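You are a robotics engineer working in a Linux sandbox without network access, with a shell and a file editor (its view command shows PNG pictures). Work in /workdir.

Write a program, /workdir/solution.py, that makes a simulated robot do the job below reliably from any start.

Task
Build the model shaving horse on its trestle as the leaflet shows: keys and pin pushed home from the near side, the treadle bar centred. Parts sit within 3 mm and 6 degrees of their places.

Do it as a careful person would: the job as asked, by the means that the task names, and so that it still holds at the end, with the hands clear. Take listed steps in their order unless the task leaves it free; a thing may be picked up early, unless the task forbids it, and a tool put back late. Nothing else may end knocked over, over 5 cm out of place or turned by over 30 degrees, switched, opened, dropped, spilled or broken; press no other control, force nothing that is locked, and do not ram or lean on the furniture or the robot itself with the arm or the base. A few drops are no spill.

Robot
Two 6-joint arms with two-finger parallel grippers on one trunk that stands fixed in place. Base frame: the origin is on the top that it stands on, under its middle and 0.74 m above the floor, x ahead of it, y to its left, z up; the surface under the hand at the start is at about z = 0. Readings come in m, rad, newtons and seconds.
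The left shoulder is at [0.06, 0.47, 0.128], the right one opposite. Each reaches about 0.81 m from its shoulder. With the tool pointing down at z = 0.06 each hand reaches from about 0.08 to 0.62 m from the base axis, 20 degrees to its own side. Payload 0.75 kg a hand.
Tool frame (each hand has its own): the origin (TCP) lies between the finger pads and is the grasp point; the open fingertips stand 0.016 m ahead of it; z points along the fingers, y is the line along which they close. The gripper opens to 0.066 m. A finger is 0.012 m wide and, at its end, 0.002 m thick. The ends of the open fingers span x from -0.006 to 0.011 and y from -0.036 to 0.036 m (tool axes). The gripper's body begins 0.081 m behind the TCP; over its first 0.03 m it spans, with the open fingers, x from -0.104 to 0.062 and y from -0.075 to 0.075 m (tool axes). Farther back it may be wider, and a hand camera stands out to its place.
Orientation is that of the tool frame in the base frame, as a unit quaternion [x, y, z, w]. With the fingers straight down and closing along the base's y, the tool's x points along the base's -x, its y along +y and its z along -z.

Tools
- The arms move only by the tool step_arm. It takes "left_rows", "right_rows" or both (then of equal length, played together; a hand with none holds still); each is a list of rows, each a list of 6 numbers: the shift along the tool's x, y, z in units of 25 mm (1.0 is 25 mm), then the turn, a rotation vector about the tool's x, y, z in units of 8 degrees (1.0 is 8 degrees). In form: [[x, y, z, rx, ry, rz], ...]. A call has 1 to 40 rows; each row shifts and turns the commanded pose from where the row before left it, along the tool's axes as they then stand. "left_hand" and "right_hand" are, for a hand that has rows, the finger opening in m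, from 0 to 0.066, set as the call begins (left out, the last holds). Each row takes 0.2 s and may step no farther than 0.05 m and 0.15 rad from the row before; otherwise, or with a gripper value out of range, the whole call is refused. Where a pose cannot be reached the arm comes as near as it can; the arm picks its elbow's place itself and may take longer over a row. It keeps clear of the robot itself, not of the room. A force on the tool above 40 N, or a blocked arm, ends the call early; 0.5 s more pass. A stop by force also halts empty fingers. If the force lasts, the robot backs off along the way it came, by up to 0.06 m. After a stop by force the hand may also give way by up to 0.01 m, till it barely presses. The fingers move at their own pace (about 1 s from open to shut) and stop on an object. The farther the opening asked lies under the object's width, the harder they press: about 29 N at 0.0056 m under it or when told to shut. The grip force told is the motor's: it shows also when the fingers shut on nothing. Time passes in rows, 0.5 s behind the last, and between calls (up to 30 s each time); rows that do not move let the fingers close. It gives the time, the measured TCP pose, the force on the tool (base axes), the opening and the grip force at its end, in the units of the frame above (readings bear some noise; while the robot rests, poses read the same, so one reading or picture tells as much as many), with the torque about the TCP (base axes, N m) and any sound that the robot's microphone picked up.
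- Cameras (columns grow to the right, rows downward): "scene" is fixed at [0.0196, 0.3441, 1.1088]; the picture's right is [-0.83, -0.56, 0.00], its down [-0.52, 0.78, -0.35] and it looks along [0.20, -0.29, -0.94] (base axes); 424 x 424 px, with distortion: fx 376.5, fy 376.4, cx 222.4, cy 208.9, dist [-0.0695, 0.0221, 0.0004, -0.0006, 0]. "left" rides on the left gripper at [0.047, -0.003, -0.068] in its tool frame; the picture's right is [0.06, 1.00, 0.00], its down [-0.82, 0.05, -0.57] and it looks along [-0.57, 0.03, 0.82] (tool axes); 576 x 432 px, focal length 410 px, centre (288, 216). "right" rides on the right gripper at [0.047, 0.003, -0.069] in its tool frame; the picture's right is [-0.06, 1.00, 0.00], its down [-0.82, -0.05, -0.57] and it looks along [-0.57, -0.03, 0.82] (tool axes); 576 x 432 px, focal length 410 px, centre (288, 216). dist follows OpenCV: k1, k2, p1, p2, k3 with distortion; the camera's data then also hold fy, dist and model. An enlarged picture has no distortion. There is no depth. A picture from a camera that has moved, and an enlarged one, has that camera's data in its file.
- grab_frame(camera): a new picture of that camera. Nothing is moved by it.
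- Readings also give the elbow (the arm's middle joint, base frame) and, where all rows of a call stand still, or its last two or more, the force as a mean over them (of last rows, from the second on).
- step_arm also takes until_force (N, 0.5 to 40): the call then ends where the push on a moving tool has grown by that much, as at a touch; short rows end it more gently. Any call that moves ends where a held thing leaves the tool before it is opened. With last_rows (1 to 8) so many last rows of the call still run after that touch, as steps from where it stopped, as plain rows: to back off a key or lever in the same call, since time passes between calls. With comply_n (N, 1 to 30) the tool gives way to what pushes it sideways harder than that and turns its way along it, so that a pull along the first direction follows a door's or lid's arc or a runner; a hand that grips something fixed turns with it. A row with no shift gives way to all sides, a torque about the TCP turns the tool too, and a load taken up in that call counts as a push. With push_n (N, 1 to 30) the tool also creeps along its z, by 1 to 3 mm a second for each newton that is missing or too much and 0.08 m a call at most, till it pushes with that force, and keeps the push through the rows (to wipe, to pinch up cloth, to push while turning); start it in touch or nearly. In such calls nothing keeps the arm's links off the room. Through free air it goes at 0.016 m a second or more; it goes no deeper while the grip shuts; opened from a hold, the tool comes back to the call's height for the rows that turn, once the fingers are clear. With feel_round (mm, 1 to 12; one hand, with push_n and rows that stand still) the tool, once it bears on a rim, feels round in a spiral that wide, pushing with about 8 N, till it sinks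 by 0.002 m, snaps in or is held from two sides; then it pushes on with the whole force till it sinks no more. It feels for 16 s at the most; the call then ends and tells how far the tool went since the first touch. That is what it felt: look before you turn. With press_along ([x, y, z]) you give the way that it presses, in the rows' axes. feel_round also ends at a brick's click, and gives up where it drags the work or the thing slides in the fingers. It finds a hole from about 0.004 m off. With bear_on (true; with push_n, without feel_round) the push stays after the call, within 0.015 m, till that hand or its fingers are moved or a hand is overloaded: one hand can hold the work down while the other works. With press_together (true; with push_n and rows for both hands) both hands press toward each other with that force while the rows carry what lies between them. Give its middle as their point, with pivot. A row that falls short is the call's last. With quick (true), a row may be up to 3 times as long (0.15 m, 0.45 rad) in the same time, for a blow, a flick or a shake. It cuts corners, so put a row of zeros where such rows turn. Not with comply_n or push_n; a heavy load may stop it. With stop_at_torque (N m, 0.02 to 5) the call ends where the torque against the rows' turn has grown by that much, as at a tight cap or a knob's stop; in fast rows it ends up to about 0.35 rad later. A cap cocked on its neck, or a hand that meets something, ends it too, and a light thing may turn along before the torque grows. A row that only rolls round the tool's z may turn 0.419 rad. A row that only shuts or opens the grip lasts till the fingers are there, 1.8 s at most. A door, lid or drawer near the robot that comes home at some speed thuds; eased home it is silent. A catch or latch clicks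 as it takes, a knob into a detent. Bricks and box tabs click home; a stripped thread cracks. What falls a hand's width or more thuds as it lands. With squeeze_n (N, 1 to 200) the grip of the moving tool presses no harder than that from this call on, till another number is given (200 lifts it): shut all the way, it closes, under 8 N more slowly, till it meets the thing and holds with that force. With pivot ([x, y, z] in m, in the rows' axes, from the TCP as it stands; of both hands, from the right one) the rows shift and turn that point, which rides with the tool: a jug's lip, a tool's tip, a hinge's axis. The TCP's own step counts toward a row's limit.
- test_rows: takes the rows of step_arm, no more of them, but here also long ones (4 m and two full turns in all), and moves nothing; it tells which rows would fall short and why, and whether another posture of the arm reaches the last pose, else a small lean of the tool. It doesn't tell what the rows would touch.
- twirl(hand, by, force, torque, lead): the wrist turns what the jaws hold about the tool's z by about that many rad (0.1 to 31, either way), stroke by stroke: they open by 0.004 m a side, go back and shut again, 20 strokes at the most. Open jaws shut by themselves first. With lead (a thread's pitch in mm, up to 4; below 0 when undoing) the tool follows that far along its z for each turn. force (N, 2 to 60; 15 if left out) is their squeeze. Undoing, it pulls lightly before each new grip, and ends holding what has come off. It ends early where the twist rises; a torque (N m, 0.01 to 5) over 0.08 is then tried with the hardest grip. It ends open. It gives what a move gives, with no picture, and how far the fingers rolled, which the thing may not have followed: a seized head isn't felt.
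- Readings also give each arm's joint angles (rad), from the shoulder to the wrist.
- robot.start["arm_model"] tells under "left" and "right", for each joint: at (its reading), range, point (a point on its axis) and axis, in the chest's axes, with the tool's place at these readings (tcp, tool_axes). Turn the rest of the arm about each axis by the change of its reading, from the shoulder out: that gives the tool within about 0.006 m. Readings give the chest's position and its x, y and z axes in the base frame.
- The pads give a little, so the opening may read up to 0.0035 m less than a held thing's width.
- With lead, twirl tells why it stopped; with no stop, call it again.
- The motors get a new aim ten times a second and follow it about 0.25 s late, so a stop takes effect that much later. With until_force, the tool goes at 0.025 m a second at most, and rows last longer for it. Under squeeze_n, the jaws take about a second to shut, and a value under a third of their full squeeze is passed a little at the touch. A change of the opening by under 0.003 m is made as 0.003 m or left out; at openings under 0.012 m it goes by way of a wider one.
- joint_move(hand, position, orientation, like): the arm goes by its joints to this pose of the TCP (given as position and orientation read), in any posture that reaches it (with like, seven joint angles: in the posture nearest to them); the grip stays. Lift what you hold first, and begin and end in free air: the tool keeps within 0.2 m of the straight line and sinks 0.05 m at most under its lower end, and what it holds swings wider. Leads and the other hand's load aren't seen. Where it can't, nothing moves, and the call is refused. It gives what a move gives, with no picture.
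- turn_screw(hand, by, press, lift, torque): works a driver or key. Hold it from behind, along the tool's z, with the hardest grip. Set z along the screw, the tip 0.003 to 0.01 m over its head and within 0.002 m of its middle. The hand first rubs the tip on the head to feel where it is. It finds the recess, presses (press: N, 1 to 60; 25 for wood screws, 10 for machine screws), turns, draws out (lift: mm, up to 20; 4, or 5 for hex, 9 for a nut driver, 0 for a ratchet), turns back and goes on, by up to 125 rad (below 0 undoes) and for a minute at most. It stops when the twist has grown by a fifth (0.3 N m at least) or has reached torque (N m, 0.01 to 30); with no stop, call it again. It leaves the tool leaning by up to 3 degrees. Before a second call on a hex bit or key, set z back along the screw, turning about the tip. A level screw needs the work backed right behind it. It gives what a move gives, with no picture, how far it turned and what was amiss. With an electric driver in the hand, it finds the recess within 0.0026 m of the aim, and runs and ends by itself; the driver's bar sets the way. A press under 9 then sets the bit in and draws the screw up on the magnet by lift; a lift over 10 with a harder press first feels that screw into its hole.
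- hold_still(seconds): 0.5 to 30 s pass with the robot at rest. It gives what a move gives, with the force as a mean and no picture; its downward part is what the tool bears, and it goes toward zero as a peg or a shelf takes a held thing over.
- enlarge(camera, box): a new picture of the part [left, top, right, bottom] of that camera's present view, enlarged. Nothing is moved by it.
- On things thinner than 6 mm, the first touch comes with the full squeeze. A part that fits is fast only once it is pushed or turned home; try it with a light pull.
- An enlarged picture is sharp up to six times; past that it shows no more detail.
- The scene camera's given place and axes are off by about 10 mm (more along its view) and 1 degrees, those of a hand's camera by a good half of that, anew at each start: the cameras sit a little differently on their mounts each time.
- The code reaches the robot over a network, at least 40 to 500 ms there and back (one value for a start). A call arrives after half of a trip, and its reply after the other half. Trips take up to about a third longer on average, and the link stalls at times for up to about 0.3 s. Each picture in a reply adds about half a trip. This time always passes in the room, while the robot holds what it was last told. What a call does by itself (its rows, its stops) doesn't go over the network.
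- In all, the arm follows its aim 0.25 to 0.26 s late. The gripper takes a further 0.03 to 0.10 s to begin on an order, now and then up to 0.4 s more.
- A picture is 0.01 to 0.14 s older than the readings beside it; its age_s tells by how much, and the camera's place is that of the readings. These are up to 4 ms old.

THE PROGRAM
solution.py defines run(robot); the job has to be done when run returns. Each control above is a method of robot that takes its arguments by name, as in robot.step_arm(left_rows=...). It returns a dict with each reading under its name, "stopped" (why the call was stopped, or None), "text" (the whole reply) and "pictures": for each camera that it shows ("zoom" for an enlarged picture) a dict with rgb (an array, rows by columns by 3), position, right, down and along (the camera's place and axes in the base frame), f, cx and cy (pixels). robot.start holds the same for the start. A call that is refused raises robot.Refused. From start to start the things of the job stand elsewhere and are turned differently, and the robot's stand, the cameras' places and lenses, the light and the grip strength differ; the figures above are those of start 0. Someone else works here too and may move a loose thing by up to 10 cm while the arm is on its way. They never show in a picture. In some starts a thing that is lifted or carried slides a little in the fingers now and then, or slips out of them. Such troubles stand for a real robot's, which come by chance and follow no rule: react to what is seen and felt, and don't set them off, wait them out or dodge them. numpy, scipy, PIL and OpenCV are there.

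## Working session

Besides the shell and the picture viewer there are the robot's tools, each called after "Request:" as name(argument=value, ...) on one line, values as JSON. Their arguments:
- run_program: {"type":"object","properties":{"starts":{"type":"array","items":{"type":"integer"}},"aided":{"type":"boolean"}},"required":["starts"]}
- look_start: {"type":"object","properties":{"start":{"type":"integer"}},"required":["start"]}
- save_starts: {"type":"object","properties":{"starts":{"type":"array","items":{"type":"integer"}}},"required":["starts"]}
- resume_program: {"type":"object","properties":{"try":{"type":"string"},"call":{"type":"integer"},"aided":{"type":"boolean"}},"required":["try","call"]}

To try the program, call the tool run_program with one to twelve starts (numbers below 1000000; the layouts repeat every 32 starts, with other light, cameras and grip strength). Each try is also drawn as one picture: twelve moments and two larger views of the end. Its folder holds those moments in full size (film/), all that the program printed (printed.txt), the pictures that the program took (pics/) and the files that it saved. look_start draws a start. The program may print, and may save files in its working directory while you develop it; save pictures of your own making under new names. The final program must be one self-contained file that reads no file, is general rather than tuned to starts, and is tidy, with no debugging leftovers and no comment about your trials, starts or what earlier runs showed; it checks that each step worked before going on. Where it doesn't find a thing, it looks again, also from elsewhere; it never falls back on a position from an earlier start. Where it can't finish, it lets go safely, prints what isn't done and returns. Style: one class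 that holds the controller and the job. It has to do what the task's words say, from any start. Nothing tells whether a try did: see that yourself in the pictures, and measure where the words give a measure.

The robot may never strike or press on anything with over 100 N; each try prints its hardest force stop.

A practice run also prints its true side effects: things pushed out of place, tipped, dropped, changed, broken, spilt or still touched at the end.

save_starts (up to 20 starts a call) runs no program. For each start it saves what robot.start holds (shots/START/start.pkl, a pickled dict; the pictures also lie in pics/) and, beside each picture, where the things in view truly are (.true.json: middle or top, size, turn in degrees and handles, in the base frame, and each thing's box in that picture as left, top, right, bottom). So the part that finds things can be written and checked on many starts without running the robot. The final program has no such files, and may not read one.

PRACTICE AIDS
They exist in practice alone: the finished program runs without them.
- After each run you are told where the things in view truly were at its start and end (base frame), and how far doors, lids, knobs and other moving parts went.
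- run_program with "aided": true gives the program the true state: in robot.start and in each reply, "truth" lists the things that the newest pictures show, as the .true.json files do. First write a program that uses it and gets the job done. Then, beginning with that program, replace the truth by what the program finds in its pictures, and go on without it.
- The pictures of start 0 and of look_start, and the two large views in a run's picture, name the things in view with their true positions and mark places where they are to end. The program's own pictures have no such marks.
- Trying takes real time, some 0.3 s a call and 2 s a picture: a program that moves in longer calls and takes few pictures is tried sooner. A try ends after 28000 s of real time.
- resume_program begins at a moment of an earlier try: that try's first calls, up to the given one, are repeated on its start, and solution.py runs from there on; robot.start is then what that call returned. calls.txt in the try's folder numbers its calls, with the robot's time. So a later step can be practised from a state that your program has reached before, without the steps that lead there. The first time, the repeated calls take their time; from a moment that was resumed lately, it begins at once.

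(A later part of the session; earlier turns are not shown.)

```bash
cd /workdir && cat src/f_class.py src/h_plan.py
```

```text
# ---------------------------------------------------------------- the controller and the job

class HorseBuilder:
    """Drives both arms, keeps track of where everything is, and builds the model."""

    def __init__(self, robot):
        self.robot = robot
        self.random = np.random.default_rng(0)
        self.arms = [self.new_arm(name, side) for name, side in zip(HANDS, (-1, 1))]
        self.things = [Record(kind=each, frame=None, state='loose', failures=0, pinches=0) for each in KIT]
        self.trestle = self.things[0]
        self.trestle.state = 'built'
        self.parts = [self.trestle] + [None] * len(LEAFLET_STEPS)
        self.walls = np.array([0.62, 0.555])
        self.unexplored = [box((0.2, -2, 0), (2, 2, 0.2)), box((-1, -0.33, 0), (2, 0.33, 0.2)),
                           box((0.49, -2, 0), (2, 0.2, 0.27))]
        self.take_readings(robot.start, True)

    @property
    def built(self):
        return [part for part in self.parts if part and part.state == 'built']

    # ------------------------------------------------------------ moving

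    def new_arm(self, name, side):
        drawn = Record(side=side, base=pose((0.06, -side * 0.47, 0.128)), offsets=np.zeros(6), flange=np.eye(4))
        arm = Record(name=name, side=side, drawn=drawn, chain=changed(drawn, flange=at(x=3.3)), fix=np.eye(4),
                     load=None, way=np.ones(6), slack=np.zeros((2, 6)))
        arm.mount = inverse(read_tool(self.robot.start, name) @ arm.chain.flange) @ make_view(
            self.robot.start['pictures'][name]).frame
        return arm

    def take_readings(self, reply, reset):
        for arm in self.arms:
            tool, joints = read_tool(reply, arm.name), np.array(reply[f'{arm.name}_joint angles'])[JOINT_SLOTS]
            rates, miss = tool_rates(arm.drawn, joints)[:3], tool[:3, 3] - tool_at(arm.drawn, joints)[:3, 3]
            arm.joints = joints + rates.T @ np.linalg.solve(rates @ rates.T + 0.04 * np.eye(3), miss)
            arm.gap = reply[f'{arm.name}_finger_gap']
            if reset:
                arm.command, arm.aim = tool, arm.joints

    @staticmethod
    def tool(arm):
        """Where an arm's tool truly is, as far as is known."""
        return arm.fix @ tool_at(arm.chain, arm.joints)

    @staticmethod
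    def posture(arm, tool):
        return joints_for(arm.chain, inverse(arm.fix) @ tool)

    def other(self, arm):
        return self.arms[arm is self.arms[0]]

    @staticmethod
    def lag(arm, joints):
        """By how much friction and weight leave each joint off its command, the way that it last moved."""
        reach = np.linalg.norm(place(inverse(arm.drawn.base) @ tool_at(arm.drawn, joints), -0.08 * Z)[:2])
        return np.where(arm.way < 0, *arm.slack + [[0.003, 0.012 + 0.06 * reach, 0.015, 0.003, 0.003, 0.003],
                                                   [-0.003, 0.002, -0.004, -0.003, -0.003, -0.003]])

    @staticmethod
    def learn_lag(arm):
        """Take what an arm in free air lacks of its aim as a lesson about its joints' friction."""
        miss = np.clip(arm.joints - arm.aim, -0.02, 0.02)
        miss *= np.clip(np.abs(miss) / 0.006, 0.5, 0.9)
        arm.slack = np.clip(arm.slack + miss * [arm.way < 0, arm.way > 0], -0.03, 0.03)
        arm.aim = arm.aim + miss

    def follow(self, arm, postures, opening=None, rest=2, **options):
        """Lead an arm through postures, one to a row, allowing for its joints' friction; gives why it stopped."""
        rows = []
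        for joints in postures:
            change = joints - arm.aim
            arm.way = np.where(np.abs(change) > 1e-4, np.sign(change), arm.way)
            arm.aim = joints
            twist = twist_between(arm.command, tool_at(arm.drawn, joints - self.lag(arm, joints)))
            count = int(max(np.linalg.norm(twist[:3]) / 0.049, np.linalg.norm(twist[3:]) / 0.147)) + 1
            for _ in range(count):
                back = arm.command[:3, :3].T
                rows.append(np.r_[back @ twist[:3] / 0.025, back @ twist[3:] / (8 * DEG)] / count)
                arm.command = nudged(arm.command, twist / count)
        rows += [np.zeros(6)] * rest
        if opening is not None:
            options[f'{arm.name}_hand'] = float(np.clip(opening, 0, WIDE_OPEN))
        for batch in np.array_split(rows, (len(rows) + 39) // 40):
            reply = self.robot.step_arm(**{f'{arm.name}_rows': batch.tolist()}, **options)
            self.take_readings(reply, bool(reply['stopped']))
            if reply['stopped']:
                return reply['stopped']
            if 'out of reach' in reply['text']:
                self.renew_command(arm)
                return 'out of reach'
        return None

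    def glide(self, arm, tool, pace=0.008):
        """Move a tool straight to a pose, by what it lacks of it; tells whether nothing stopped it."""
        start = self.tool(arm)
        twist = twist_between(start, tool)
        count = int(max(np.linalg.norm(twist[:3]) / pace, np.linalg.norm(twist[3:]) / 0.04)) + 1
        changes = self.posture(arm, np.array([nudged(start, twist * (k + 1) / count) for k in range(count)])) - arm.joints
        if not np.abs(changes).max() < 1.5:
            return False
        changes[:, (np.abs(changes).max(0) < 0.0015) & (changes[-1] * arm.way < 0)] = 0
        return not self.follow(arm, arm.joints + np.clip(arm.aim - arm.joints, -0.004, 0.004) + changes)

    def approach(self, arm, tool, way, free=True):
        """Back off a little and come to a pose along a way, so that the joints' friction acts the same each time."""
        goal = self.posture(arm, tool)
        run = goal - self.posture(arm, shifted(tool, -5 * MM * way))
        if not np.abs(np.r_[run, goal - arm.joints]).max() < 0.5:
            return False
        run = np.sign(np.where(np.abs(run) > 0.001, run, arm.way)) * np.maximum(np.abs(run), 0.006)
        lead = line_of(arm.joints, goal - run, 0.02)
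        stopped = self.follow(arm, np.r_[lead, goal - run * np.linspace(1, 0, 5)[:, None]])
        if free and not stopped:
            self.learn_lag(arm)
        return not stopped

    def settle(self, arm, tool, way, within=1.2 * MM):
        """Come to a pose in free air along a way, and again if the joints' friction leaves too much over."""
        for _ in range(4):
            if not self.approach(arm, tool, way):
                return False
            if gap_between(self.tool(arm), tool)[0] < within:
                break
        return True

    def relax(self, arm):
        """Stop pressing on whatever holds an arm up."""
        arm.aim = arm.joints
        self.follow(arm, [arm.joints])

    def set_fingers(self, arm, opening):
        self.follow(arm, [], opening, 7)

    def squeeze(self, arm):
        """Shut the fingers, gently till they touch and then firmly; tells whether nothing stopped them."""
        stopped = self.follow(arm, [], 0.0, 9, squeeze_n=7)
        return not (self.follow(arm, [], None if stopped else 0.0, 3, squeeze_n=200) or stopped)

    def renew_command(self, arm):
        """Command an arm to where it is, so that its command is known again."""
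        arm.aim, arm.command = arm.joints, tool_at(arm.drawn, arm.joints - self.lag(arm, arm.joints))
        try:
            self.take_readings(self.robot.joint_move(
                hand=arm.name, position=arm.command[:3, 3].tolist(),
                orientation=Rotation.from_matrix(arm.command[:3, :3]).as_quat().tolist()), False)
        except self.robot.Refused:
            pass

    def standing(self, without=()):
        """The things whose places are known and that are not in a hand."""
        return [thing for thing in self.things
                if thing.frame is not None and thing.state != 'held' and not any(thing is t for t in without)]

    def obstacles(self, without=()):
        """Boxes for the room, the robot's fixed parts and the things that stand about."""
        front, left = self.walls
        boxes = [box((-2, -2, -1), (2, 2, -1.5 * MM)), box((front, -2, 0), (2, 2, 2)), box((-2, left, 0), (2, 2, 2)),
                 box((-0.02, -0.02, 0), (0.02, 0.02, 1)), box((-0.05, -0.05, 0), (0.05, 0.05, 0.07)),
                 box((0.35, -2, 0), (2, -0.62, 0.3)), box((-1, -2, 0), (2, -0.6, 0.06)), *self.unexplored]
        for base in (arm.drawn.base for arm in self.arms):
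            boxes += [box(-0.108 * Z, -0.108 * Z, base, 0.119), box(-0.1 * Z, -0.013 * Z, base, 0.065),
                      box((-0.2, -0.06, -0.128), (0, 0.06, -0.045), base)]
        return boxes + [box(*ends, thing.frame) for thing in self.standing(without) for ends in thing.kind.model.bounds]

    @staticmethod
    def tool_balls(arm):
        """Balls that cover a hand and what it holds, in the tool's frame."""
        balls = [HAND_BALLS, finger_balls(arm.gap)]
        if arm.load:
            balls.append(np.c_[place(arm.grip, arm.load.kind.balls[:, :3]), arm.load.kind.balls[:, 3]])
        return np.concatenate(balls)

    def balls(self, arm, joints=None):
        return arm_balls(arm.chain, arm.joints if joints is None else joints, self.tool_balls(arm))

    def travel(self, arm, goal, opening=None):
        """Take an arm to a posture through free air; tells whether it got there."""
        boxes, balls, beside = self.obstacles(), self.tool_balls(arm), self.balls(self.other(arm))
        if opening is not None:
            balls = np.r_[balls, finger_balls(opening)]
        ends = np.array([arm.joints, goal])
        if joint_room(goal) < -0.01:
            return False
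        rooms = free_room(arm.chain, ends, balls, boxes, beside)

        def is_free(postures):
            nearness = np.abs(postures[:, None] - ends).max(-1)
            wanted = np.minimum(0.025, (rooms - 0.003 + 0.06 * nearness).min(1))
            return (free_room(arm.chain, postures, balls, boxes, beside) > wanted) & (wrist_radius(postures) > 0.1)

        path = find_path(arm.joints, goal, is_free, self.random)
        if path is None:
            return False
        arm.aim, arm.fix = arm.joints, np.eye(4)
        if self.follow(arm, np.concatenate([line_of(a, b, 0.08) for a, b in zip([arm.joints] + path, path)]), opening):
            return False
        self.learn_lag(arm)
        return True

    def park(self, arm):
        return self.travel(arm, joints_for(arm.chain, pose((0.33, -arm.side * 0.38, 0.33), hand_axes(arm.side * 20 * DEG, 25 * DEG))))

    # ------------------------------------------------------------ looking

    def look(self, arm, point=None, radius=None):
        """A view from an arm's camera, enlarged to a ball round a point if one is given."""
        camera = self.tool(arm) @ arm.mount
        if point is None:
            picture = self.robot.grab_frame(camera=arm.name)['pictures'][arm.name]
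        else:
            whole = Record(frame=camera, **lens_of(self.robot.start['pictures'][arm.name]))
            pixel, depth = project(whole, point)
            half = np.clip(radius / depth * whole.focal / whole.size[1], 1 / 12, 0.5) * whole.size
            pixel = np.clip(pixel, half, whole.size - half)
            picture = self.robot.enlarge(camera=arm.name, box=[int(v) for v in (*(pixel - half), *(pixel + half))])
            picture = picture['pictures']['zoom']
        return self.placed(changed(make_view(picture), arm=arm, arms=[changed(each) for each in self.arms]))

    def placed(self, view):
        """A view with its camera and both hands where the arms' models put them when it was taken."""
        then = [changed(each, chain=arm.chain) for each, arm in zip(view.arms, self.arms)]
        own, other = then if view.arm is self.arms[0] else then[::-1]
        return changed(view, frame=self.tool(own) @ view.arm.mount, joints=own.joints,
                       blockers=[(fingers(each.gap), self.tool(each)) for each in then],
                       balls=arm_balls(other.chain, other.joints, HAND_BALLS))

    def viewpoints(self, arm, point, grid, beside, glances=np.eye(4)):
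        """Which of the rows of heading, dip, distance and roll let an arm's camera face a point, but for some glances.

        Gives their numbers, the camera's poses and the postures.
        """
        axes = spin(Z, grid[:, 0]) @ spin(Y, grid[:, 1]) @ spin(X, grid[:, 3])
        cameras = pose(point - axes[:, :, 0] * grid[:, 2:3], axes @ np.c_[Y, Z, X] @ spin(X, -5 * DEG))[:, None] @ glances
        postures = joints_for(arm.chain, cameras @ inverse(arm.mount))
        keep = (joint_room(postures) > 0.03) & (wrist_radius(postures) > 0.11)
        keep[keep] = free_room(arm.chain, postures[keep], self.tool_balls(arm), self.obstacles(), beside) > 0.025
        return np.nonzero(keep)[0], cameras[keep], postures[keep]

    def watch(self, arm, point, dip, distance, swings=(0.0,), roll=0.0, subject=None):
        """Point an arm's camera at a point, as nearly in one of the wished ways as there is room for.

        Swings are headings, counted from the arm's own toward the point. Only the subject may stand in the way.
        """
        offsets = np.array(list(itertools.product(np.arange(-60, 61, 20) * DEG, np.arange(-30, 31, 10) * DEG,
                                                  distance * np.array([0, -0.15, 0.15, 0.35]), np.arange(-150, 181, 30) * DEG)))
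        grid = np.concatenate([offsets + [self.heading(arm, point) + swing, dip, distance, roll] for swing in swings])
        numbers, cameras, postures = self.viewpoints(arm, point, grid, self.balls(self.other(arm)))
        costs = np.abs(offsets[numbers % len(offsets)]) @ [0.4, 1, 1 / distance, 0.12]
        for model, frame in self.solids([subject]) if subject else ():
            costs += thickness(model, frame, point, cameras[:, :3, 3]) > 0
        return any(self.travel(arm, postures[k]) for k in np.argsort(costs)[:3])

    @staticmethod
    def heading(arm, point):
        return np.arctan2(*(point - arm.drawn.base[:3, 3])[1::-1])

    # ------------------------------------------------------------ choosing grips

    @staticmethod
    def ease(arm, tools):
        """The postures for stacks of tool poses, and for each stack a cost that is endless if it is out of reach."""
        postures = joints_for(arm.chain, tools)
        room = np.minimum(joint_room(postures), 5 * (np.nan_to_num(wrist_radius(postures)) - 0.11)).min(0)
        smooth = np.abs(postures - postures[0]).max((0, -1)) < 0.9
        costs = 0.045 / (np.abs(room) + 0.005) + 1.2 * (1 + tools[0, ..., 2, 2])
        return postures, np.where((room > 0.012) & smooth, costs, np.inf)

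    def grip_costs(self, arm, thing, grips, frames, lead):
        """For each pose of a part and each grip, the cost of taking or leaving it there and carrying it by a lead."""
        tools, boxes = frames[:, None] @ grips.tools, self.obstacles([thing])
        table, chosen = np.full(tools.shape[:2], np.inf), tools[..., 2, 2] < 0.3
        chosen[chosen] = np.all(box_distances(boxes, place(tools[chosen], HAND_BALLS[[0, 6, 8, 10], :3])) > 0.018, -1)
        tools, widths = tools[chosen], np.broadcast_to(grips.widths, chosen.shape)[chosen]
        postures, costs = self.ease(arm, np.stack([tools, tools @ RETREAT, shifted(tools, lead), shifted(tools, lead / 2)]))
        for width, stage in itertools.product(np.unique(widths), range(len(postures))):
            balls = np.r_[HAND_BALLS, finger_balls(opening_for(width) if stage < 2 else width)]
            which = np.isfinite(costs) & (widths == width)
            room = free_room(arm.chain, postures[stage][which], balls, boxes, padding=6 * MM)
            costs[which] += np.where(room > 0.5 * MM, 1 * MM / (np.abs(room) + 0.5 * MM), np.inf)
        table[chosen] = costs
        return table

    def way_out(self, step, side):
        return -side * self.parts[step.on].frame[:3, :3] @ step.way

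    def homes(self, step):
        """The poses in which a step's part is in its place."""
        return self.parts[step.on].frame @ step.seat @ step.kind.same

    def stroke(self, arm, thing, step, side, start, end):
        """A move of a part from one depth, or from outside, to another; with each grip's cost and home pose."""
        grips, out = grips_on(thing.kind.name), self.way_out(step, side)
        frames = shifted(self.homes(step), out * end)
        lead = out * (step.gates[0] + STANDOFF - end) + HEADROOM if start is None else out * (start - end)
        costs = self.grip_costs(arm, thing, grips, frames, lead) + grips.costs
        if start is None and step.level:
            mouths = pose(place(frames, thing.kind.tip[None]) + out * (step.watched - step.gates[0]))
            mouths = (inverse(frames[:, None] @ grips.tools @ arm.mount) @ mouths)[..., :3, 3]
            costs += 4 * (np.abs(mouths[..., 1]) > 0.46 * mouths[..., 2])
        elif start is not None and np.isfinite(costs).any():
            costs += self.grip_costs(arm, thing, grips, shifted(frames, lead), np.zeros(3)) / 2
        return Record(arm=arm, step=step, side=side, end=end, costs=costs.min(0), homes=costs.argmin(0))

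    def first_strokes(self, thing, step):
        """The strokes that bring a part from outside either home, or to a pause from which it can be got home."""
        strokes = []
        for side in (1, -1) if step.kind is BAR else (1,):
            strokes += [self.stroke(arm, thing, step, side, None, 0.0) for arm in self.arms]
            if len(step.ends) > 1:
                rest = min(self.stroke(arm, thing, step, side, step.ends[1], 0.0).costs.min() for arm in self.arms)
                pauses = [self.stroke(arm, thing, step, side, None, step.ends[-1]) for arm in self.arms if np.isfinite(rest)]
                strokes += [changed(each, costs=each.costs + rest + 1) for each in pauses]
        return strokes

    def plan_onward(self, thing, step):
        """The plan to take a part that is partway in as far as one grip can."""
        strokes, side = [], thing.stroke.side
        for end in step.ends[(step.ends < thing.depth - 4 * MM) | (step.ends == 0)]:
            strokes += [self.stroke(arm, thing, step, side, thing.depth, end) for arm in self.arms]
            if min(each.costs.min() for each in strokes) < 5:
                break
        stroke = min(strokes, key=lambda each: each.costs.min() + 100 * each.end)
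        best = self.cheapest(stroke.costs, thing)
        thing.stroke = changed(stroke, home=stroke.homes[best])
        thing.frame = self.on_way(thing.stroke, thing.depth)
        return Record(cost=stroke.costs[best], arm=stroke.arm, grip=some_grips(grips_on(thing.kind.name), [best]),
                      stroke=thing.stroke)

    def cheapest(self, costs, thing):
        """The number of a low cost, chosen the more at random the more often the part has given trouble."""
        return np.argmin(costs + thing.failures * self.random.uniform(0, 0.5, len(costs)))

    def free_spots(self, thing, height=0.0):
        """Some poses in which a part could be let go at a height over the table, with room all round."""
        balls, count = thing.kind.balls, 12000
        x, y, yaw = self.random.uniform((0.06, -0.5, -np.pi), (0.58, 0.5, np.pi), (count, 3)).T
        rests = np.array(thing.kind.rests)[self.random.integers(len(thing.kind.rests), size=count)]
        frames = pose(np.c_[x, y, np.full(count, height)], spin(Z, yaw)) @ rests @ self.random.choice(thing.kind.same, count)
        room = box_distances(self.obstacles([thing])[1:], place(frames, balls[:, :3])) - balls[:, 3]
        return frames[room.min(1) > 12 * MM]

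    def best_spot(self, thing, spots, legs):
        """The spot that is cheapest for all the legs, each an arm and its grips: the cost, the pose and the first grip."""
        legs = [(arm, some_grips(grips, np.argsort(grips.costs)[:min(60, np.isfinite(grips.costs).sum())])) for arm, grips in legs]
        rough = np.zeros(len(spots))
        for arm, grips in legs:
            tools = spots[:, None] @ grips.tools
            costs = np.full(tools.shape[:2], np.inf)
            level = (tools[..., 2, 2] < -0.3) & (place(tools, finger_balls(0.02)[:6, :3])[..., 2].min(-1) > -3 * MM)
            costs[level] = self.ease(arm, tools[level][None])[1]
            rough = rough + (costs + grips.costs).min(1, initial=np.inf)
            spots, rough = spots[np.isfinite(rough)], rough[np.isfinite(rough)]
        if not len(spots):
            return np.inf, None, None
        spots = spots[np.argsort(rough + self.random.uniform(0, 0.8, len(rough)))[:150]]
        tables = [self.grip_costs(arm, thing, grips, spots, LIFT) + grips.costs for arm, grips in legs]
        totals = sum(table.min(1) for table in tables)
        best = totals.argmin()
        return totals[best], spots[best], some_grips(legs[0][1], [tables[0][best].argmin()])

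    def finishing_legs(self, thing, strokes):
        """Each arm with its grips, costed by the cheapest of its strokes."""
        grips = grips_on(thing.kind.name)
        return [(arm, changed(grips, costs=np.min([each.costs for each in strokes if each.arm is arm], 0))) for arm in self.arms]

    def plan(self, thing, strokes):
        """The arm and grip to take a loose part with, and its stroke if it need not be laid down and taken anew."""
        grips = grips_on(thing.kind.name)
        taking = {arm.name: self.grip_costs(arm, thing, grips, thing.frame[None], LIFT)[0] for arm in self.arms}
        stroke = min(strokes, key=lambda each: (taking[each.arm.name] + each.costs).min())
        costs = taking[stroke.arm.name] + stroke.costs
        best = self.cheapest(costs, thing)
        plans = [Record(cost=costs[best], arm=stroke.arm, grip=some_grips(grips, [best]), stroke=changed(stroke, home=stroke.homes[best]))]
        if plans[0].cost > 8:
            spots = self.free_spots(thing)
            for arm, leg in itertools.product(self.arms, self.finishing_legs(thing, strokes)):
                cost, _, grip = self.best_spot(thing, spots, [(arm, changed(grips, costs=taking[arm.name] + grips.costs)), leg])
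                plans.append(Record(cost=cost + 2, arm=arm, grip=grip, stroke=None))
        for askew, arm in itertools.product((False, True), self.arms):
            if min(each.cost for each in plans) > 12:
                grips = grips_on(thing.kind.name, askew)
                costs = self.grip_costs(arm, thing, grips, thing.frame[None], LIFT)[0] + grips.costs
                best = self.cheapest(costs, thing)
                plans.append(Record(cost=costs[best] + 9, arm=arm, grip=some_grips(grips, [best]), stroke=None))
        return min(plans, key=lambda each: each.cost)
```

```bash
cd /workdir && cat src/b_models.py src/d_arm.py
```

```text
# ---------------------------------------------------------------- the kit

KEY_HOLE = (8.6, 12)


@functools.lru_cache(16)
def fingers(gap):
    """Both fingers at an opening, in the tool frame, with the middle of their ends on its z."""
    half = gap / MM / 2
    return solid(*[loft([(-45, rectangle(40.6, 19.5, -0.9, side * (half + 12.8))),
                         (16, rectangle(10, 1.4, 0, side * (half + 0.7)))], 'dark') for side in (-1, 1)])


def tenon(low, high, key_height, stuff):
    """A tenon with a bevelled top and the hole for its key."""
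    shaft = rectangle(17.9, 14)
    return (loft([(low, shaft), (high - 2, shaft), (high, rectangle(14.2, 14))], stuff),
            bore(rectangle(*KEY_HOLE, 0, key_height), -7, 7, 0.9))


def kind(name, *pieces, lies=(), same=(), alike=(), mark=None, tip=(0, 0, 0), grips=(), holds=(), floor=0.0, **options):
    """A kind of thing.

    lies: turns that lay it down in the ways it can rest; same: turns that leave it unchanged;
    alike: turns that nearly do; mark: a point, and an axis to view it along, that tells those apart;
    tip: the point that meets its hole or peg; grips: point, closing axis, width and cost of each place to take it;
    holds and floor: the names of the things that may rest on it, and at what height.
    """
    model = solid(*pieces, **options)
    rests = []
    for lying in lies or [np.eye(4)]:
        corners = place(lying, model.corners)
        rests.append(shifted(lying, -np.r_[place(lying, model.middle)[:2], corners[:, 2].min()]))
    return Record(name=name, model=model, stuff=pieces[0].stuff, rests=rests, same=np.array([np.eye(4), *same]),
                  alike=[np.eye(4), *alike], mark=mark, tip=np.multiply(tip, MM), grips=grips, holds=holds, floor=floor * MM,
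                  balls=covering_balls(model) if grips else None)


UPRIGHT, HALF_TURN = np.eye(4), turned(Z, 180)
ROLLS = turned(Y, np.arange(15, 360, 15))
ON_A_SIDE = [turned(Y, 90), turned(X, 90)]
KEY_SLOPE = turned(X, -5)

TRESTLE = kind(
    'trestle', prism(rectangle(410, 130), 0, 16, 'walnut', (0, 1.5)),
    *[loft([(16, circle(11.6, a * 185.1, b * 44.7)), (85, circle(14.4, a * 161.3, b * 17.5))], 'maple')
      for a in (-1, 1) for b in (-1, 1)],
    prism(rectangle(376, 48.2, -2.5), 85, 106, 'maple'),
    *[prism(rectangle(length, 14.5, x), 85, 106) for x, length in ((-155, 18.6), (-95, 18.6), (-27.7, 41.5))],
    *[prism(circle(7.8, x), 106, 128, 'walnut', (0, 1.4)) for x in (116, 144)], alike=[HALF_TURN], spacing=1.0 * MM)
LEAFLET = kind('leaflet', loft([(0, rectangle(420, 193)), (265, rectangle(420, 3, 0, 56))], 'paper'),
               spacing=2.0 * MM, steps=8)
BLOCK = kind('slotted block', prism(rectangle(180, 70), 0, 24, 'walnut', (0, 1.5)),
             *[prism(rectangle(length, 15.5, x), 8, 24) for x, length in ((-60, 19.5), (0, 19.5), (60, 27.5))],
             alike=[HALF_TURN], holds=['lever'], floor=8, spacing=1.0 * MM)
PIN_REST = kind('pin rest', *[prism(rectangle(200, 8, 0, y), 0, 12, 'maple') for y in (-16, 16)],
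                *[prism(rectangle(8, 24, x), 0, 8, 'maple') for x in (-94, 94)],
                holds=['pin', 'treadle bar', 'key'], floor=11, spacing=1.0 * MM)
RISER = kind(
    'riser', prism(rectangle(17.9, 14.1), 0, 16, 'cherry'), prism(rectangle(29.9, 41.9), 16, 45.6, 'cherry'),
    *tenon(45.6, 90, 71.4, 'cherry'), lies=[UPRIGHT, *ON_A_SIDE], alike=[HALF_TURN], mark=((0, 0, 71.4), Y),
    grips=[((0, 0, 78), Y, 14, 0), ((0, 0, 78), X, 18, 0), ((0, 0, 35), X, 30, 0.1), ((0, 0, 35), Y, 42, 0.1)])
BRIDGE = kind(
    'bridge', prism(rectangle(219.4, 43.6), 0.5, 19.7, 'maple'),
    *[prism(rectangle(length, 14.4, x), 0.5, 19.7) for x, length in ((-85, 18.5), (-25, 18.5), (35, 31))],
    bore(circle(8.4, 35, 10), -21.8, -7.2, 1.4), bore(circle(8.4, 35, 10), 7.2, 21.8),
    lies=[UPRIGHT, turned(X, 90)], alike=[HALF_TURN], tip=(-55, 0, 0),
    grips=[((-45, 0, 10), Y, 44, 0), ((-20, 0, 10), Y, 44, 0.8), ((0, 0, 10), Y, 44, 1.5)])
LEVER = kind(
    'lever', loft([(0, rectangle(20, 14)), (3, rectangle(25.8, 14)), (148.8, rectangle(25.8, 14))], 'maple'),
    *tenon(148.8, 195, 176.3, 'maple'), bore(circle(8.4, 0, 127.5), -7, 7, 1.4), bore(circle(9.5, 0, 24), -7, 7, 1.2),
    lies=[UPRIGHT, *ON_A_SIDE], alike=[HALF_TURN], mark=((0, 0, 176.3), Y),
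    grips=[((0, 0, 172), Y, 14, 0), ((0, 0, 172), X, 18, 0.2)])
HEAD = kind(
    'head', prism(np.array([(33, 14), (17, 24), (-33, 24), (-33, -24), (17, -24), (33, -14)]), 0, 22, 'walnut', (2, 2)),
    prism(rectangle(18.6, 14.4, -13.2), 0, 22), alike=[HALF_TURN], tip=(-13, 0, 0), grips=[((-4, 0, 11), Y, 48, 0)])
SEAT = kind('seat', prism(superellipse(58, 92), 0, 14, 'cherry', (2, 2)),
            *[prism(circle(8.4, x), 0, 14) for x in (-14, 14)], same=[HALF_TURN], grips=[((0, 0, 7), X, 58, 0)])
PAD = kind('pad', prism(superellipse(54, 84), 0, 15, 'leather', (3.5, 3.5)),
           same=[HALF_TURN], grips=[((0, 0, 7.5), X, 54, 0)])
KEY = kind('key', loft([(-28, rectangle(7.9, 14.6)), (28, rectangle(7.9, 4.8))], 'walnut', 'y'),
           lies=[KEY_SLOPE, turned(Y, 90)], same=[turned(Y, 180)], alike=[HALF_TURN @ turned(X, 10)],
           mark=((0, 0, 0), X), tip=(0, 28, 0),
           grips=[((0, -22, 0), X, 8, 0), ((0, -14, 0), X, 8, 0.5), ((0, -20, 0), Z, 13, 0.8)])
PIN = kind('pin', prism(circle(14), -36.5, -19.5, 'brass', (1.6, 0), 'y'),
           loft([(-19.5, circle(7.9)), (30.2, circle(7.9)), (36.5, circle(3.4))], 'brass', 'y'),
           same=ROLLS, alike=[HALF_TURN], tip=(0, 36, 0), grips=[((0, -30, 0), X, 14, 0), ((0, -8, 0), X, 8, 0.5)])
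BAR = kind('treadle bar', prism(circle(8.9), -60, 60, 'walnut', (1.5, 1.5), 'y'),
           same=[*ROLLS, HALF_TURN, *(HALF_TURN @ ROLLS)], grips=[((0, y, 0), X, 9, 0) for y in (-54, -20, 20, 54)])
KIT = (TRESTLE, LEAFLET, BRIDGE, BLOCK, PIN_REST, LEVER, SEAT, HEAD, PAD, RISER, RISER, BAR, PIN, KEY, KEY, KEY)


def step(kind, on, seat, way, gates, borne, watched, rise=0.0, pauses=(), home=1.2, play=(0.4, 0.3, 0.3, 0.4, 0.4, 0.4)):
    """A step of the leaflet: a part goes to its seat on an earlier step's part (0 is the trestle), along a way.

    Depths are distances from the seat. The part meets a new hole at each of the gates, stays up by itself from the
    depth borne on, is looked at where its tip is at the depth watched, may be taken anew at the pauses, and is in its
    place from the depth home on. It enters higher by the rise, and sits with a play in mm and degrees.
    """
    return Record(kind=kind, on=on, seat=seat, way=way, level=way[2] == 0, gates=np.multiply(gates, MM), borne=borne * MM,
                  watched=watched * MM, rise=rise * MM, ends=np.multiply([0, *pauses], MM), home=home * MM,
                  play=np.multiply(play, np.repeat([MM, DEG], 3)))


def key_step(on, height):
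    return step(KEY, on, at(0, 1, height) @ KEY_SLOPE, Y, [36], 16, 36, rise=2.5, home=1.3, play=(0.4, 1.5, 0.5, 1, 2, 1.5))


LEAFLET_STEPS = (
    *[step(RISER, 0, at(x, 0, 90.8), -Z, [15.2], 8, 25) for x in (-155, -95)],
    step(BRIDGE, 0, at(-70, 0, 136.1), -Z, [44.2], 34, 25, play=(0.5, 0.3, 0.6, 0.4, 1, 0.3)),
    key_step(1, 70.3), key_step(2, 70.3),
    step(LEVER, 0, at(-34.6, 0, 17), -Z, [139, 89], 120, 114, play=(1.5, 0.3, 1.5, 0.3, 1, 0.6)),
    step(PIN, 3, at(35, -3.6, 10), Y, [54.7], 30, 55, pauses=(12, 26), play=(0.3, 1, 0.3, 0.5, 0, 0.5)),
    step(BAR, 6, at(0, 0, 24), Y, [67], 46, 7, pauses=(10, 20, 31, 42), play=(0.3, 1.5, 0.5, 1.5, 0, 1.5)),
    step(HEAD, 6, at(13.2, 0, 148.8), -Z, [46.2], 36, 30, play=(0.4, 0.3, 0.4, 0.7, 1, 1)), key_step(6, 175.3),
    step(SEAT, 0, at(130, 0, 106), -Z, [22], 14, 15), step(PAD, 0, at(130, 0, 120), -Z, [8], 4, 8))


# ---------------------------------------------------------------- the arms

HANDS = ('left', 'right')
JOINT_SLOTS = [0, 1, 3, 4, 5, 6]
JOINT_LIMITS = np.array([[-1.08, -1.0, 0.4, -2.6, 0.25, -2.95], [1.315, 1.16, 2.8, 2.6, 2.16, 2.95]])
UPPER_ARM, FOREARM, HAND_LENGTH = np.array([0.05955, 0.0, 0.3]), 0.3, 0.19974
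WRIST_TO_TOOL = np.array([[0.0, 0, 1], [0, 1, 0], [-1, 0, 0]])
WIDE_OPEN, FINGER_TIP = 0.066, 0.016
NEAR_RIGHT_CORNER = (-0.04, -0.61)
SURVEY_PLACES = ((0.3, 0.4), (0.53, 0.42), (0.53, 0.14), (0.33, 0.0), (0.14, 0.17))
# Dip, distance, swing, roll and sideways aim of the views of the trestle that each arm is calibrated with.
TRESTLE_VIEWS = ((80, 0.33, 0, 0, 0.08), (50, 0.38, 30, 40, 0.08), (50, 0.38, -30, -40, 0),
                 (90, 0.3, 0, 70, -0.03), (70, 0.3, 0, -70, 0.05), (35, 0.45, 0, 0, 0))
GLANCES = np.array([*turned(X, [0, 16]), *turned(Y, [-21, 21])])
WINDOW, HOVER, PINCH_GAP = 0.055, 0.0025, 0.0325
STANDOFF, HEADROOM, LIFT, RETREAT = 0.014, 0.008 * Z, 0.04 * Z, at(z=-40)

# Balls (x, y, z and radius) that cover the upper arm, the forearm and the hand without its fingers.
UPPER_BALLS = MM * np.array([[0, 0, 120, 32], [0, 0, 180, 32], [0, 0, 240, 35], [5, 0, 295, 42], [60, 0, 300, 48]])
FORE_BALLS = MM * np.array([[x, 0, 0, 32] for x in (70, 110, 150)] + [[x, 0, 0, 45] for x in (200, 250, 300)])
HAND_BALLS = MM * np.array([[0, y, -85, 24] for y in range(-60, 61, 20)] + [
    [-8, 0, -115, 36], [50, 0, -82, 15], [32, 0, -85, 8], [-88, -8, -120, 31], [-88, 8, -120, 31],
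    [-52, 0, -126, 18], [-5, 0, -155, 40]])


def read_tool(reply, hand):
    return pose(reply[f'{hand}_position'], Rotation.from_quat(reply[f'{hand}_orientation']).as_matrix())


def link_frames(chain, joints):
    """Poses of the turret, upper arm, forearm, rolled forearm, wrist and tool."""
    angles = np.moveaxis(joints + chain.offsets, -1, 0)
    links = [pose(rotation=spin(Z, chain.side * angles[0])), pose(rotation=spin(Y, angles[1])),
             pose(UPPER_ARM, spin(Y, angles[2] - np.pi / 2)), pose(rotation=spin(X, chain.side * angles[3])),
             pose(X * FOREARM, spin(Y, angles[4])),
             pose(X * HAND_LENGTH, spin(X, chain.side * angles[5]) @ WRIST_TO_TOOL) @ chain.flange]
    return list(itertools.accumulate(links, np.matmul, initial=chain.base))[1:]


def tool_at(chain, joints):
    return link_frames(chain, joints)[-1]


def tool_rates(chain, joints):
    """The tool's twist for a unit turn of each joint, as columns."""
    return twist_between(tool_at(chain, joints), tool_at(chain, joints + 1e-5 * np.eye(6))).T / 1e-5


def joints_for(chain, tool):
    """The joint angles, elbow up and wrist bent down, for tool poses; NaN where they are too far."""
    tool = inverse(chain.base) @ tool @ inverse(chain.flange)
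    wrist = tool[..., :3, 3] - tool[..., :3, 2] * HAND_LENGTH
    span, upper = np.linalg.norm(wrist, axis=-1), np.linalg.norm(UPPER_ARM)
    span = np.where((span > 0.05) & (span < upper + FOREARM), span, np.nan)
    crank = np.arctan2(UPPER_ARM[0], UPPER_ARM[2])
    heading = np.arctan2(wrist[..., 1], wrist[..., 0])
    lean = (np.arctan2(np.hypot(wrist[..., 0], wrist[..., 1]), wrist[..., 2]) - crank
            - np.arccos((span ** 2 + upper ** 2 - FOREARM ** 2) / (2 * span * upper)))
    bend = np.arccos((span ** 2 - upper ** 2 - FOREARM ** 2) / (2 * upper * FOREARM)) + crank
    rest = spin(Y, np.pi / 2 - lean - bend) @ spin(Z, -heading) @ tool[..., :3, :3] @ WRIST_TO_TOOL.T
    roll, twist = np.arctan2(rest[..., 1, 0], -rest[..., 2, 0]), np.arctan2(rest[..., 0, 1], rest[..., 0, 2])
    nod = np.arccos(np.clip(rest[..., 0, 0], -1, 1))
    angles = [chain.side * heading, lean, bend, chain.side * roll, nod, chain.side * twist]
    return np.stack(angles, -1) - chain.offsets


def joint_room(joints):
    """How far postures are from the nearest joint limit; below zero where they cannot be taken."""
    return np.nan_to_num(np.minimum(joints - JOINT_LIMITS[0], JOINT_LIMITS[1] - joints).min(-1), nan=-1.0)


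def wrist_radius(joints):
    """How far the wrist stands out from the turret's axis."""
    lean, bend = joints[..., 1], joints[..., 2]
    return UPPER_ARM[0] * np.cos(lean) + UPPER_ARM[2] * np.sin(lean) + FOREARM * np.sin(lean + bend)


def hand_axes(heading, pitch=0.0, roll=0.0):
    """Tool axes with the camera looking toward a heading and the fingers leaning that way by pitch."""
    return spin(Z, heading) @ spin(X, roll) @ spin(Y, -pitch) @ np.diag([-1.0, 1, -1])


def finger_balls(gap):
    """Balls that cover both fingers at an opening."""
    rows = ((15, 4, 1, 0), (9, 5, 1.8, 0.3), (2, 5.8, 2.8, 0.7), (-7, 7, 4.2, 1), (-18, 8.5, 6, 1.5),
            (-32, 10, 8.5, 2), (-50, 16, 12, 1), (-66, 10, 13, 1))
    return MM * np.array([[across * half, side * (gap / MM / 2 + radius + toe), z, radius]
                          for z, half, radius, toe in rows for across in (-1, 0, 1) for side in (-1, 1)])


def arm_balls(chain, joints, tool_balls):
    """Centres and radii of the balls on an arm: the upper arm's first, the tool's last."""
    frames = link_frames(chain, joints)
    sets = [(frames[1], UPPER_BALLS), (frames[2], FORE_BALLS), (frames[5], tool_balls)]
    return (np.concatenate([place(frame, balls[:, :3]) for frame, balls in sets], -2),
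            np.concatenate([balls[:, 3] for _, balls in sets]))


def box(low, high, frame=np.eye(4), skin=0.0):
    """An obstacle between two corners of a frame, grown on all sides by a skin."""
    low, high = np.asarray(low, float), np.asarray(high, float)
    return Record(back=inverse(frame @ pose((low + high) / 2)), half=(high - low) / 2, skin=skin)


def box_distances(boxes, points, horizon=0.1):
    """Each point's distance from the nearest box, up to a horizon; below zero inside."""
    flat = points.reshape(-1, 3)
    nearest = np.full(len(flat), horizon)
    for obstacle in boxes if len(flat) else ():
        beyond = np.abs(place(obstacle.back, flat)) - obstacle.half
        farthest = np.maximum(np.maximum(beyond[:, 0], beyond[:, 1]), beyond[:, 2])
        close = np.flatnonzero(farthest - obstacle.skin < nearest)
        outside = np.linalg.norm(np.maximum(beyond[close], 0), axis=1)
        nearest[close] = np.minimum(nearest[close], np.where(outside > 0, outside, farthest[close]) - obstacle.skin)
    return nearest.reshape(points.shape[:-1])


def ball_distances(points, centres, radii):
    """Each point's distance from the nearest ball."""
    return (cdist(points.reshape(-1, 3), centres) - radii).min(1).reshape(points.shape[:-1])


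def free_room(chain, postures, tool_balls, boxes, beside=None, padding=0.0):
    """For each posture, the least distance from an arm to boxes, to itself and to balls beside it.

    All but the fingers count as thicker by the padding.
    """
    centres, radii = arm_balls(chain, postures, tool_balls)
    distances = box_distances(boxes, centres)
    if beside:
        distances = np.minimum(distances, ball_distances(centres, *beside) - 0.015)
    distances[..., :len(UPPER_BALLS) + len(FORE_BALLS) + len(HAND_BALLS)] -= padding
    own = np.linalg.norm(centres[..., -len(tool_balls):, None, :] - centres[..., None, :3, :], axis=-1).min(-1) - 0.05
    return np.minimum((distances - radii).min(-1), (own - tool_balls[:, 3]).min(-1))


def line_of(start, end, step):
    """Evenly spaced postures after start, up to end."""
    count = int(np.abs(end - start).max() / step) + 1
    return start + (end - start) * (np.arange(1, count + 1) / count)[:, None]


def find_path(start, goal, is_free, random, rounds=400):
    """Corner postures of a free way between two postures, found by growing a tree from each; or None."""
    def free_part(a, b):
        line = line_of(a, b, 0.04)
        return line[:np.argmin(np.r_[is_free(line), False])]

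    def joined(a, b):
        return is_free(line_of(a, b, 0.04)).all()

    if joined(start, goal):
        return [goal]
    trees = [[[start]], [[goal]]]
    weights = np.array([1, 1, 1, 0.4, 0.5, 0.3])
    for attempt in range(rounds):
        spread = 0.25 + attempt / rounds
        aim = start + (goal - start) * random.uniform(-0.1, 1.1, 6) + random.normal([0, -0.25, -0.1, 0, 0, 0], spread)
        aim = np.clip(aim, *JOINT_LIMITS)
        branches = {}
        for k in (attempt % 2, 1 - attempt % 2):
            branch = min(trees[k], key=lambda way: np.abs((way[-1] - aim) * weights).sum())
            grown = free_part(branch[-1], aim)
            if len(grown) < 2:
                break
            branches[k] = branch + [grown[-1]]
            trees[k] += [branch + [grown[len(grown) // 2]], branches[k]]
            aim = grown[-1]
        if len(branches) == 2 and np.allclose(branches[0][-1], branches[1][-1]):
            corners, path = branches[0] + branches[1][-2::-1], [start]
            while len(corners) > 1:
                far = next((k for k in range(len(corners) - 1, 1, -1) if joined(corners[0], corners[k])), 1)
                corners = corners[far:]
                path.append(corners[0])
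            return path[1:]
    return None


def grip_set(tools, widths, costs):
    """Ways to hold a part: the tool's poses in its frame, the fingers' gaps on it, and how poor each hold is."""
    return Record(tools=np.array(tools), widths=np.array(widths), costs=np.array(costs))


def some_grips(grips, which):
    return grip_set(grips.tools[which], grips.widths[which], grips.costs[which])


@functools.cache
def grips_on(name, askew=False):
    """The grips that lie flat on a part's faces, or else some that are askew and will only do to carry it."""
    kind = next(each for each in KIT if each.name == name)
    boxes, random, grips = [box(*ends) for ends in kind.model.bounds], np.random.default_rng(2), []
    for (point, axis, width, cost), side in itertools.product(kind.grips, (1, -1)):
        angles, backs = np.reshape(np.meshgrid(np.arange(0, 360, 7.5) * DEG, np.array([0, 7, 10.5, 13]) * MM), (2, -1))
        angles, backs = (np.tile(values, 60 if askew else 1) for values in (angles, backs))
        skews, slides = askew * random.normal(0, [[[15 * DEG]], [[0.2 * kind.model.radius]]], (2, len(angles), 3)) * (1 - axis)
        along = spin(axis, angles) @ np.roll(axis, 1)
        across = np.broadcast_to(side * axis, along.shape)
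        axes = Rotation.from_rotvec(skews).as_matrix() @ np.stack([np.cross(across, along), across, along], -1)
        tools = pose(np.multiply(point, MM) + slides - axes[..., 2] * backs[:, None], axes)
        slant = np.linalg.norm(skews, axis=1)
        widths = np.round((width + 10 * np.sin(slant)) / np.cos(slant)) * MM
        toes = place(tools, [[0, 0, FINGER_TIP - 3 * MM]]) + axes[:, None, :, 1] * (0.49 * width * MM / np.cos(slant))[:, None, None] * [[-1], [1]]
        keep = (box_distances(boxes, toes) < 0).all(1) & (widths < WIDE_OPEN - 4 * MM) & (slant < 35 * DEG)
        for each in np.unique(widths[keep]):
            balls, chosen = np.r_[HAND_BALLS + [0, 0, 0, 8 * MM], finger_balls(each + 2 * MM)], keep & (widths == each)
            keep[chosen] = np.all(box_distances(boxes, place(tools[chosen], balls[:, :3])) > balls[:, 3], 1)
        costs = cost + 0.7 * (backs / 0.013) ** 3 + 4 * slant + 20 * np.linalg.norm(slides, axis=1)
        grips.append((tools[keep], widths[keep], costs[keep]))
    return grip_set(*map(np.concatenate, zip(*grips)))


def opening_for(width):
    return min(width + 12 * MM, WIDE_OPEN)
```

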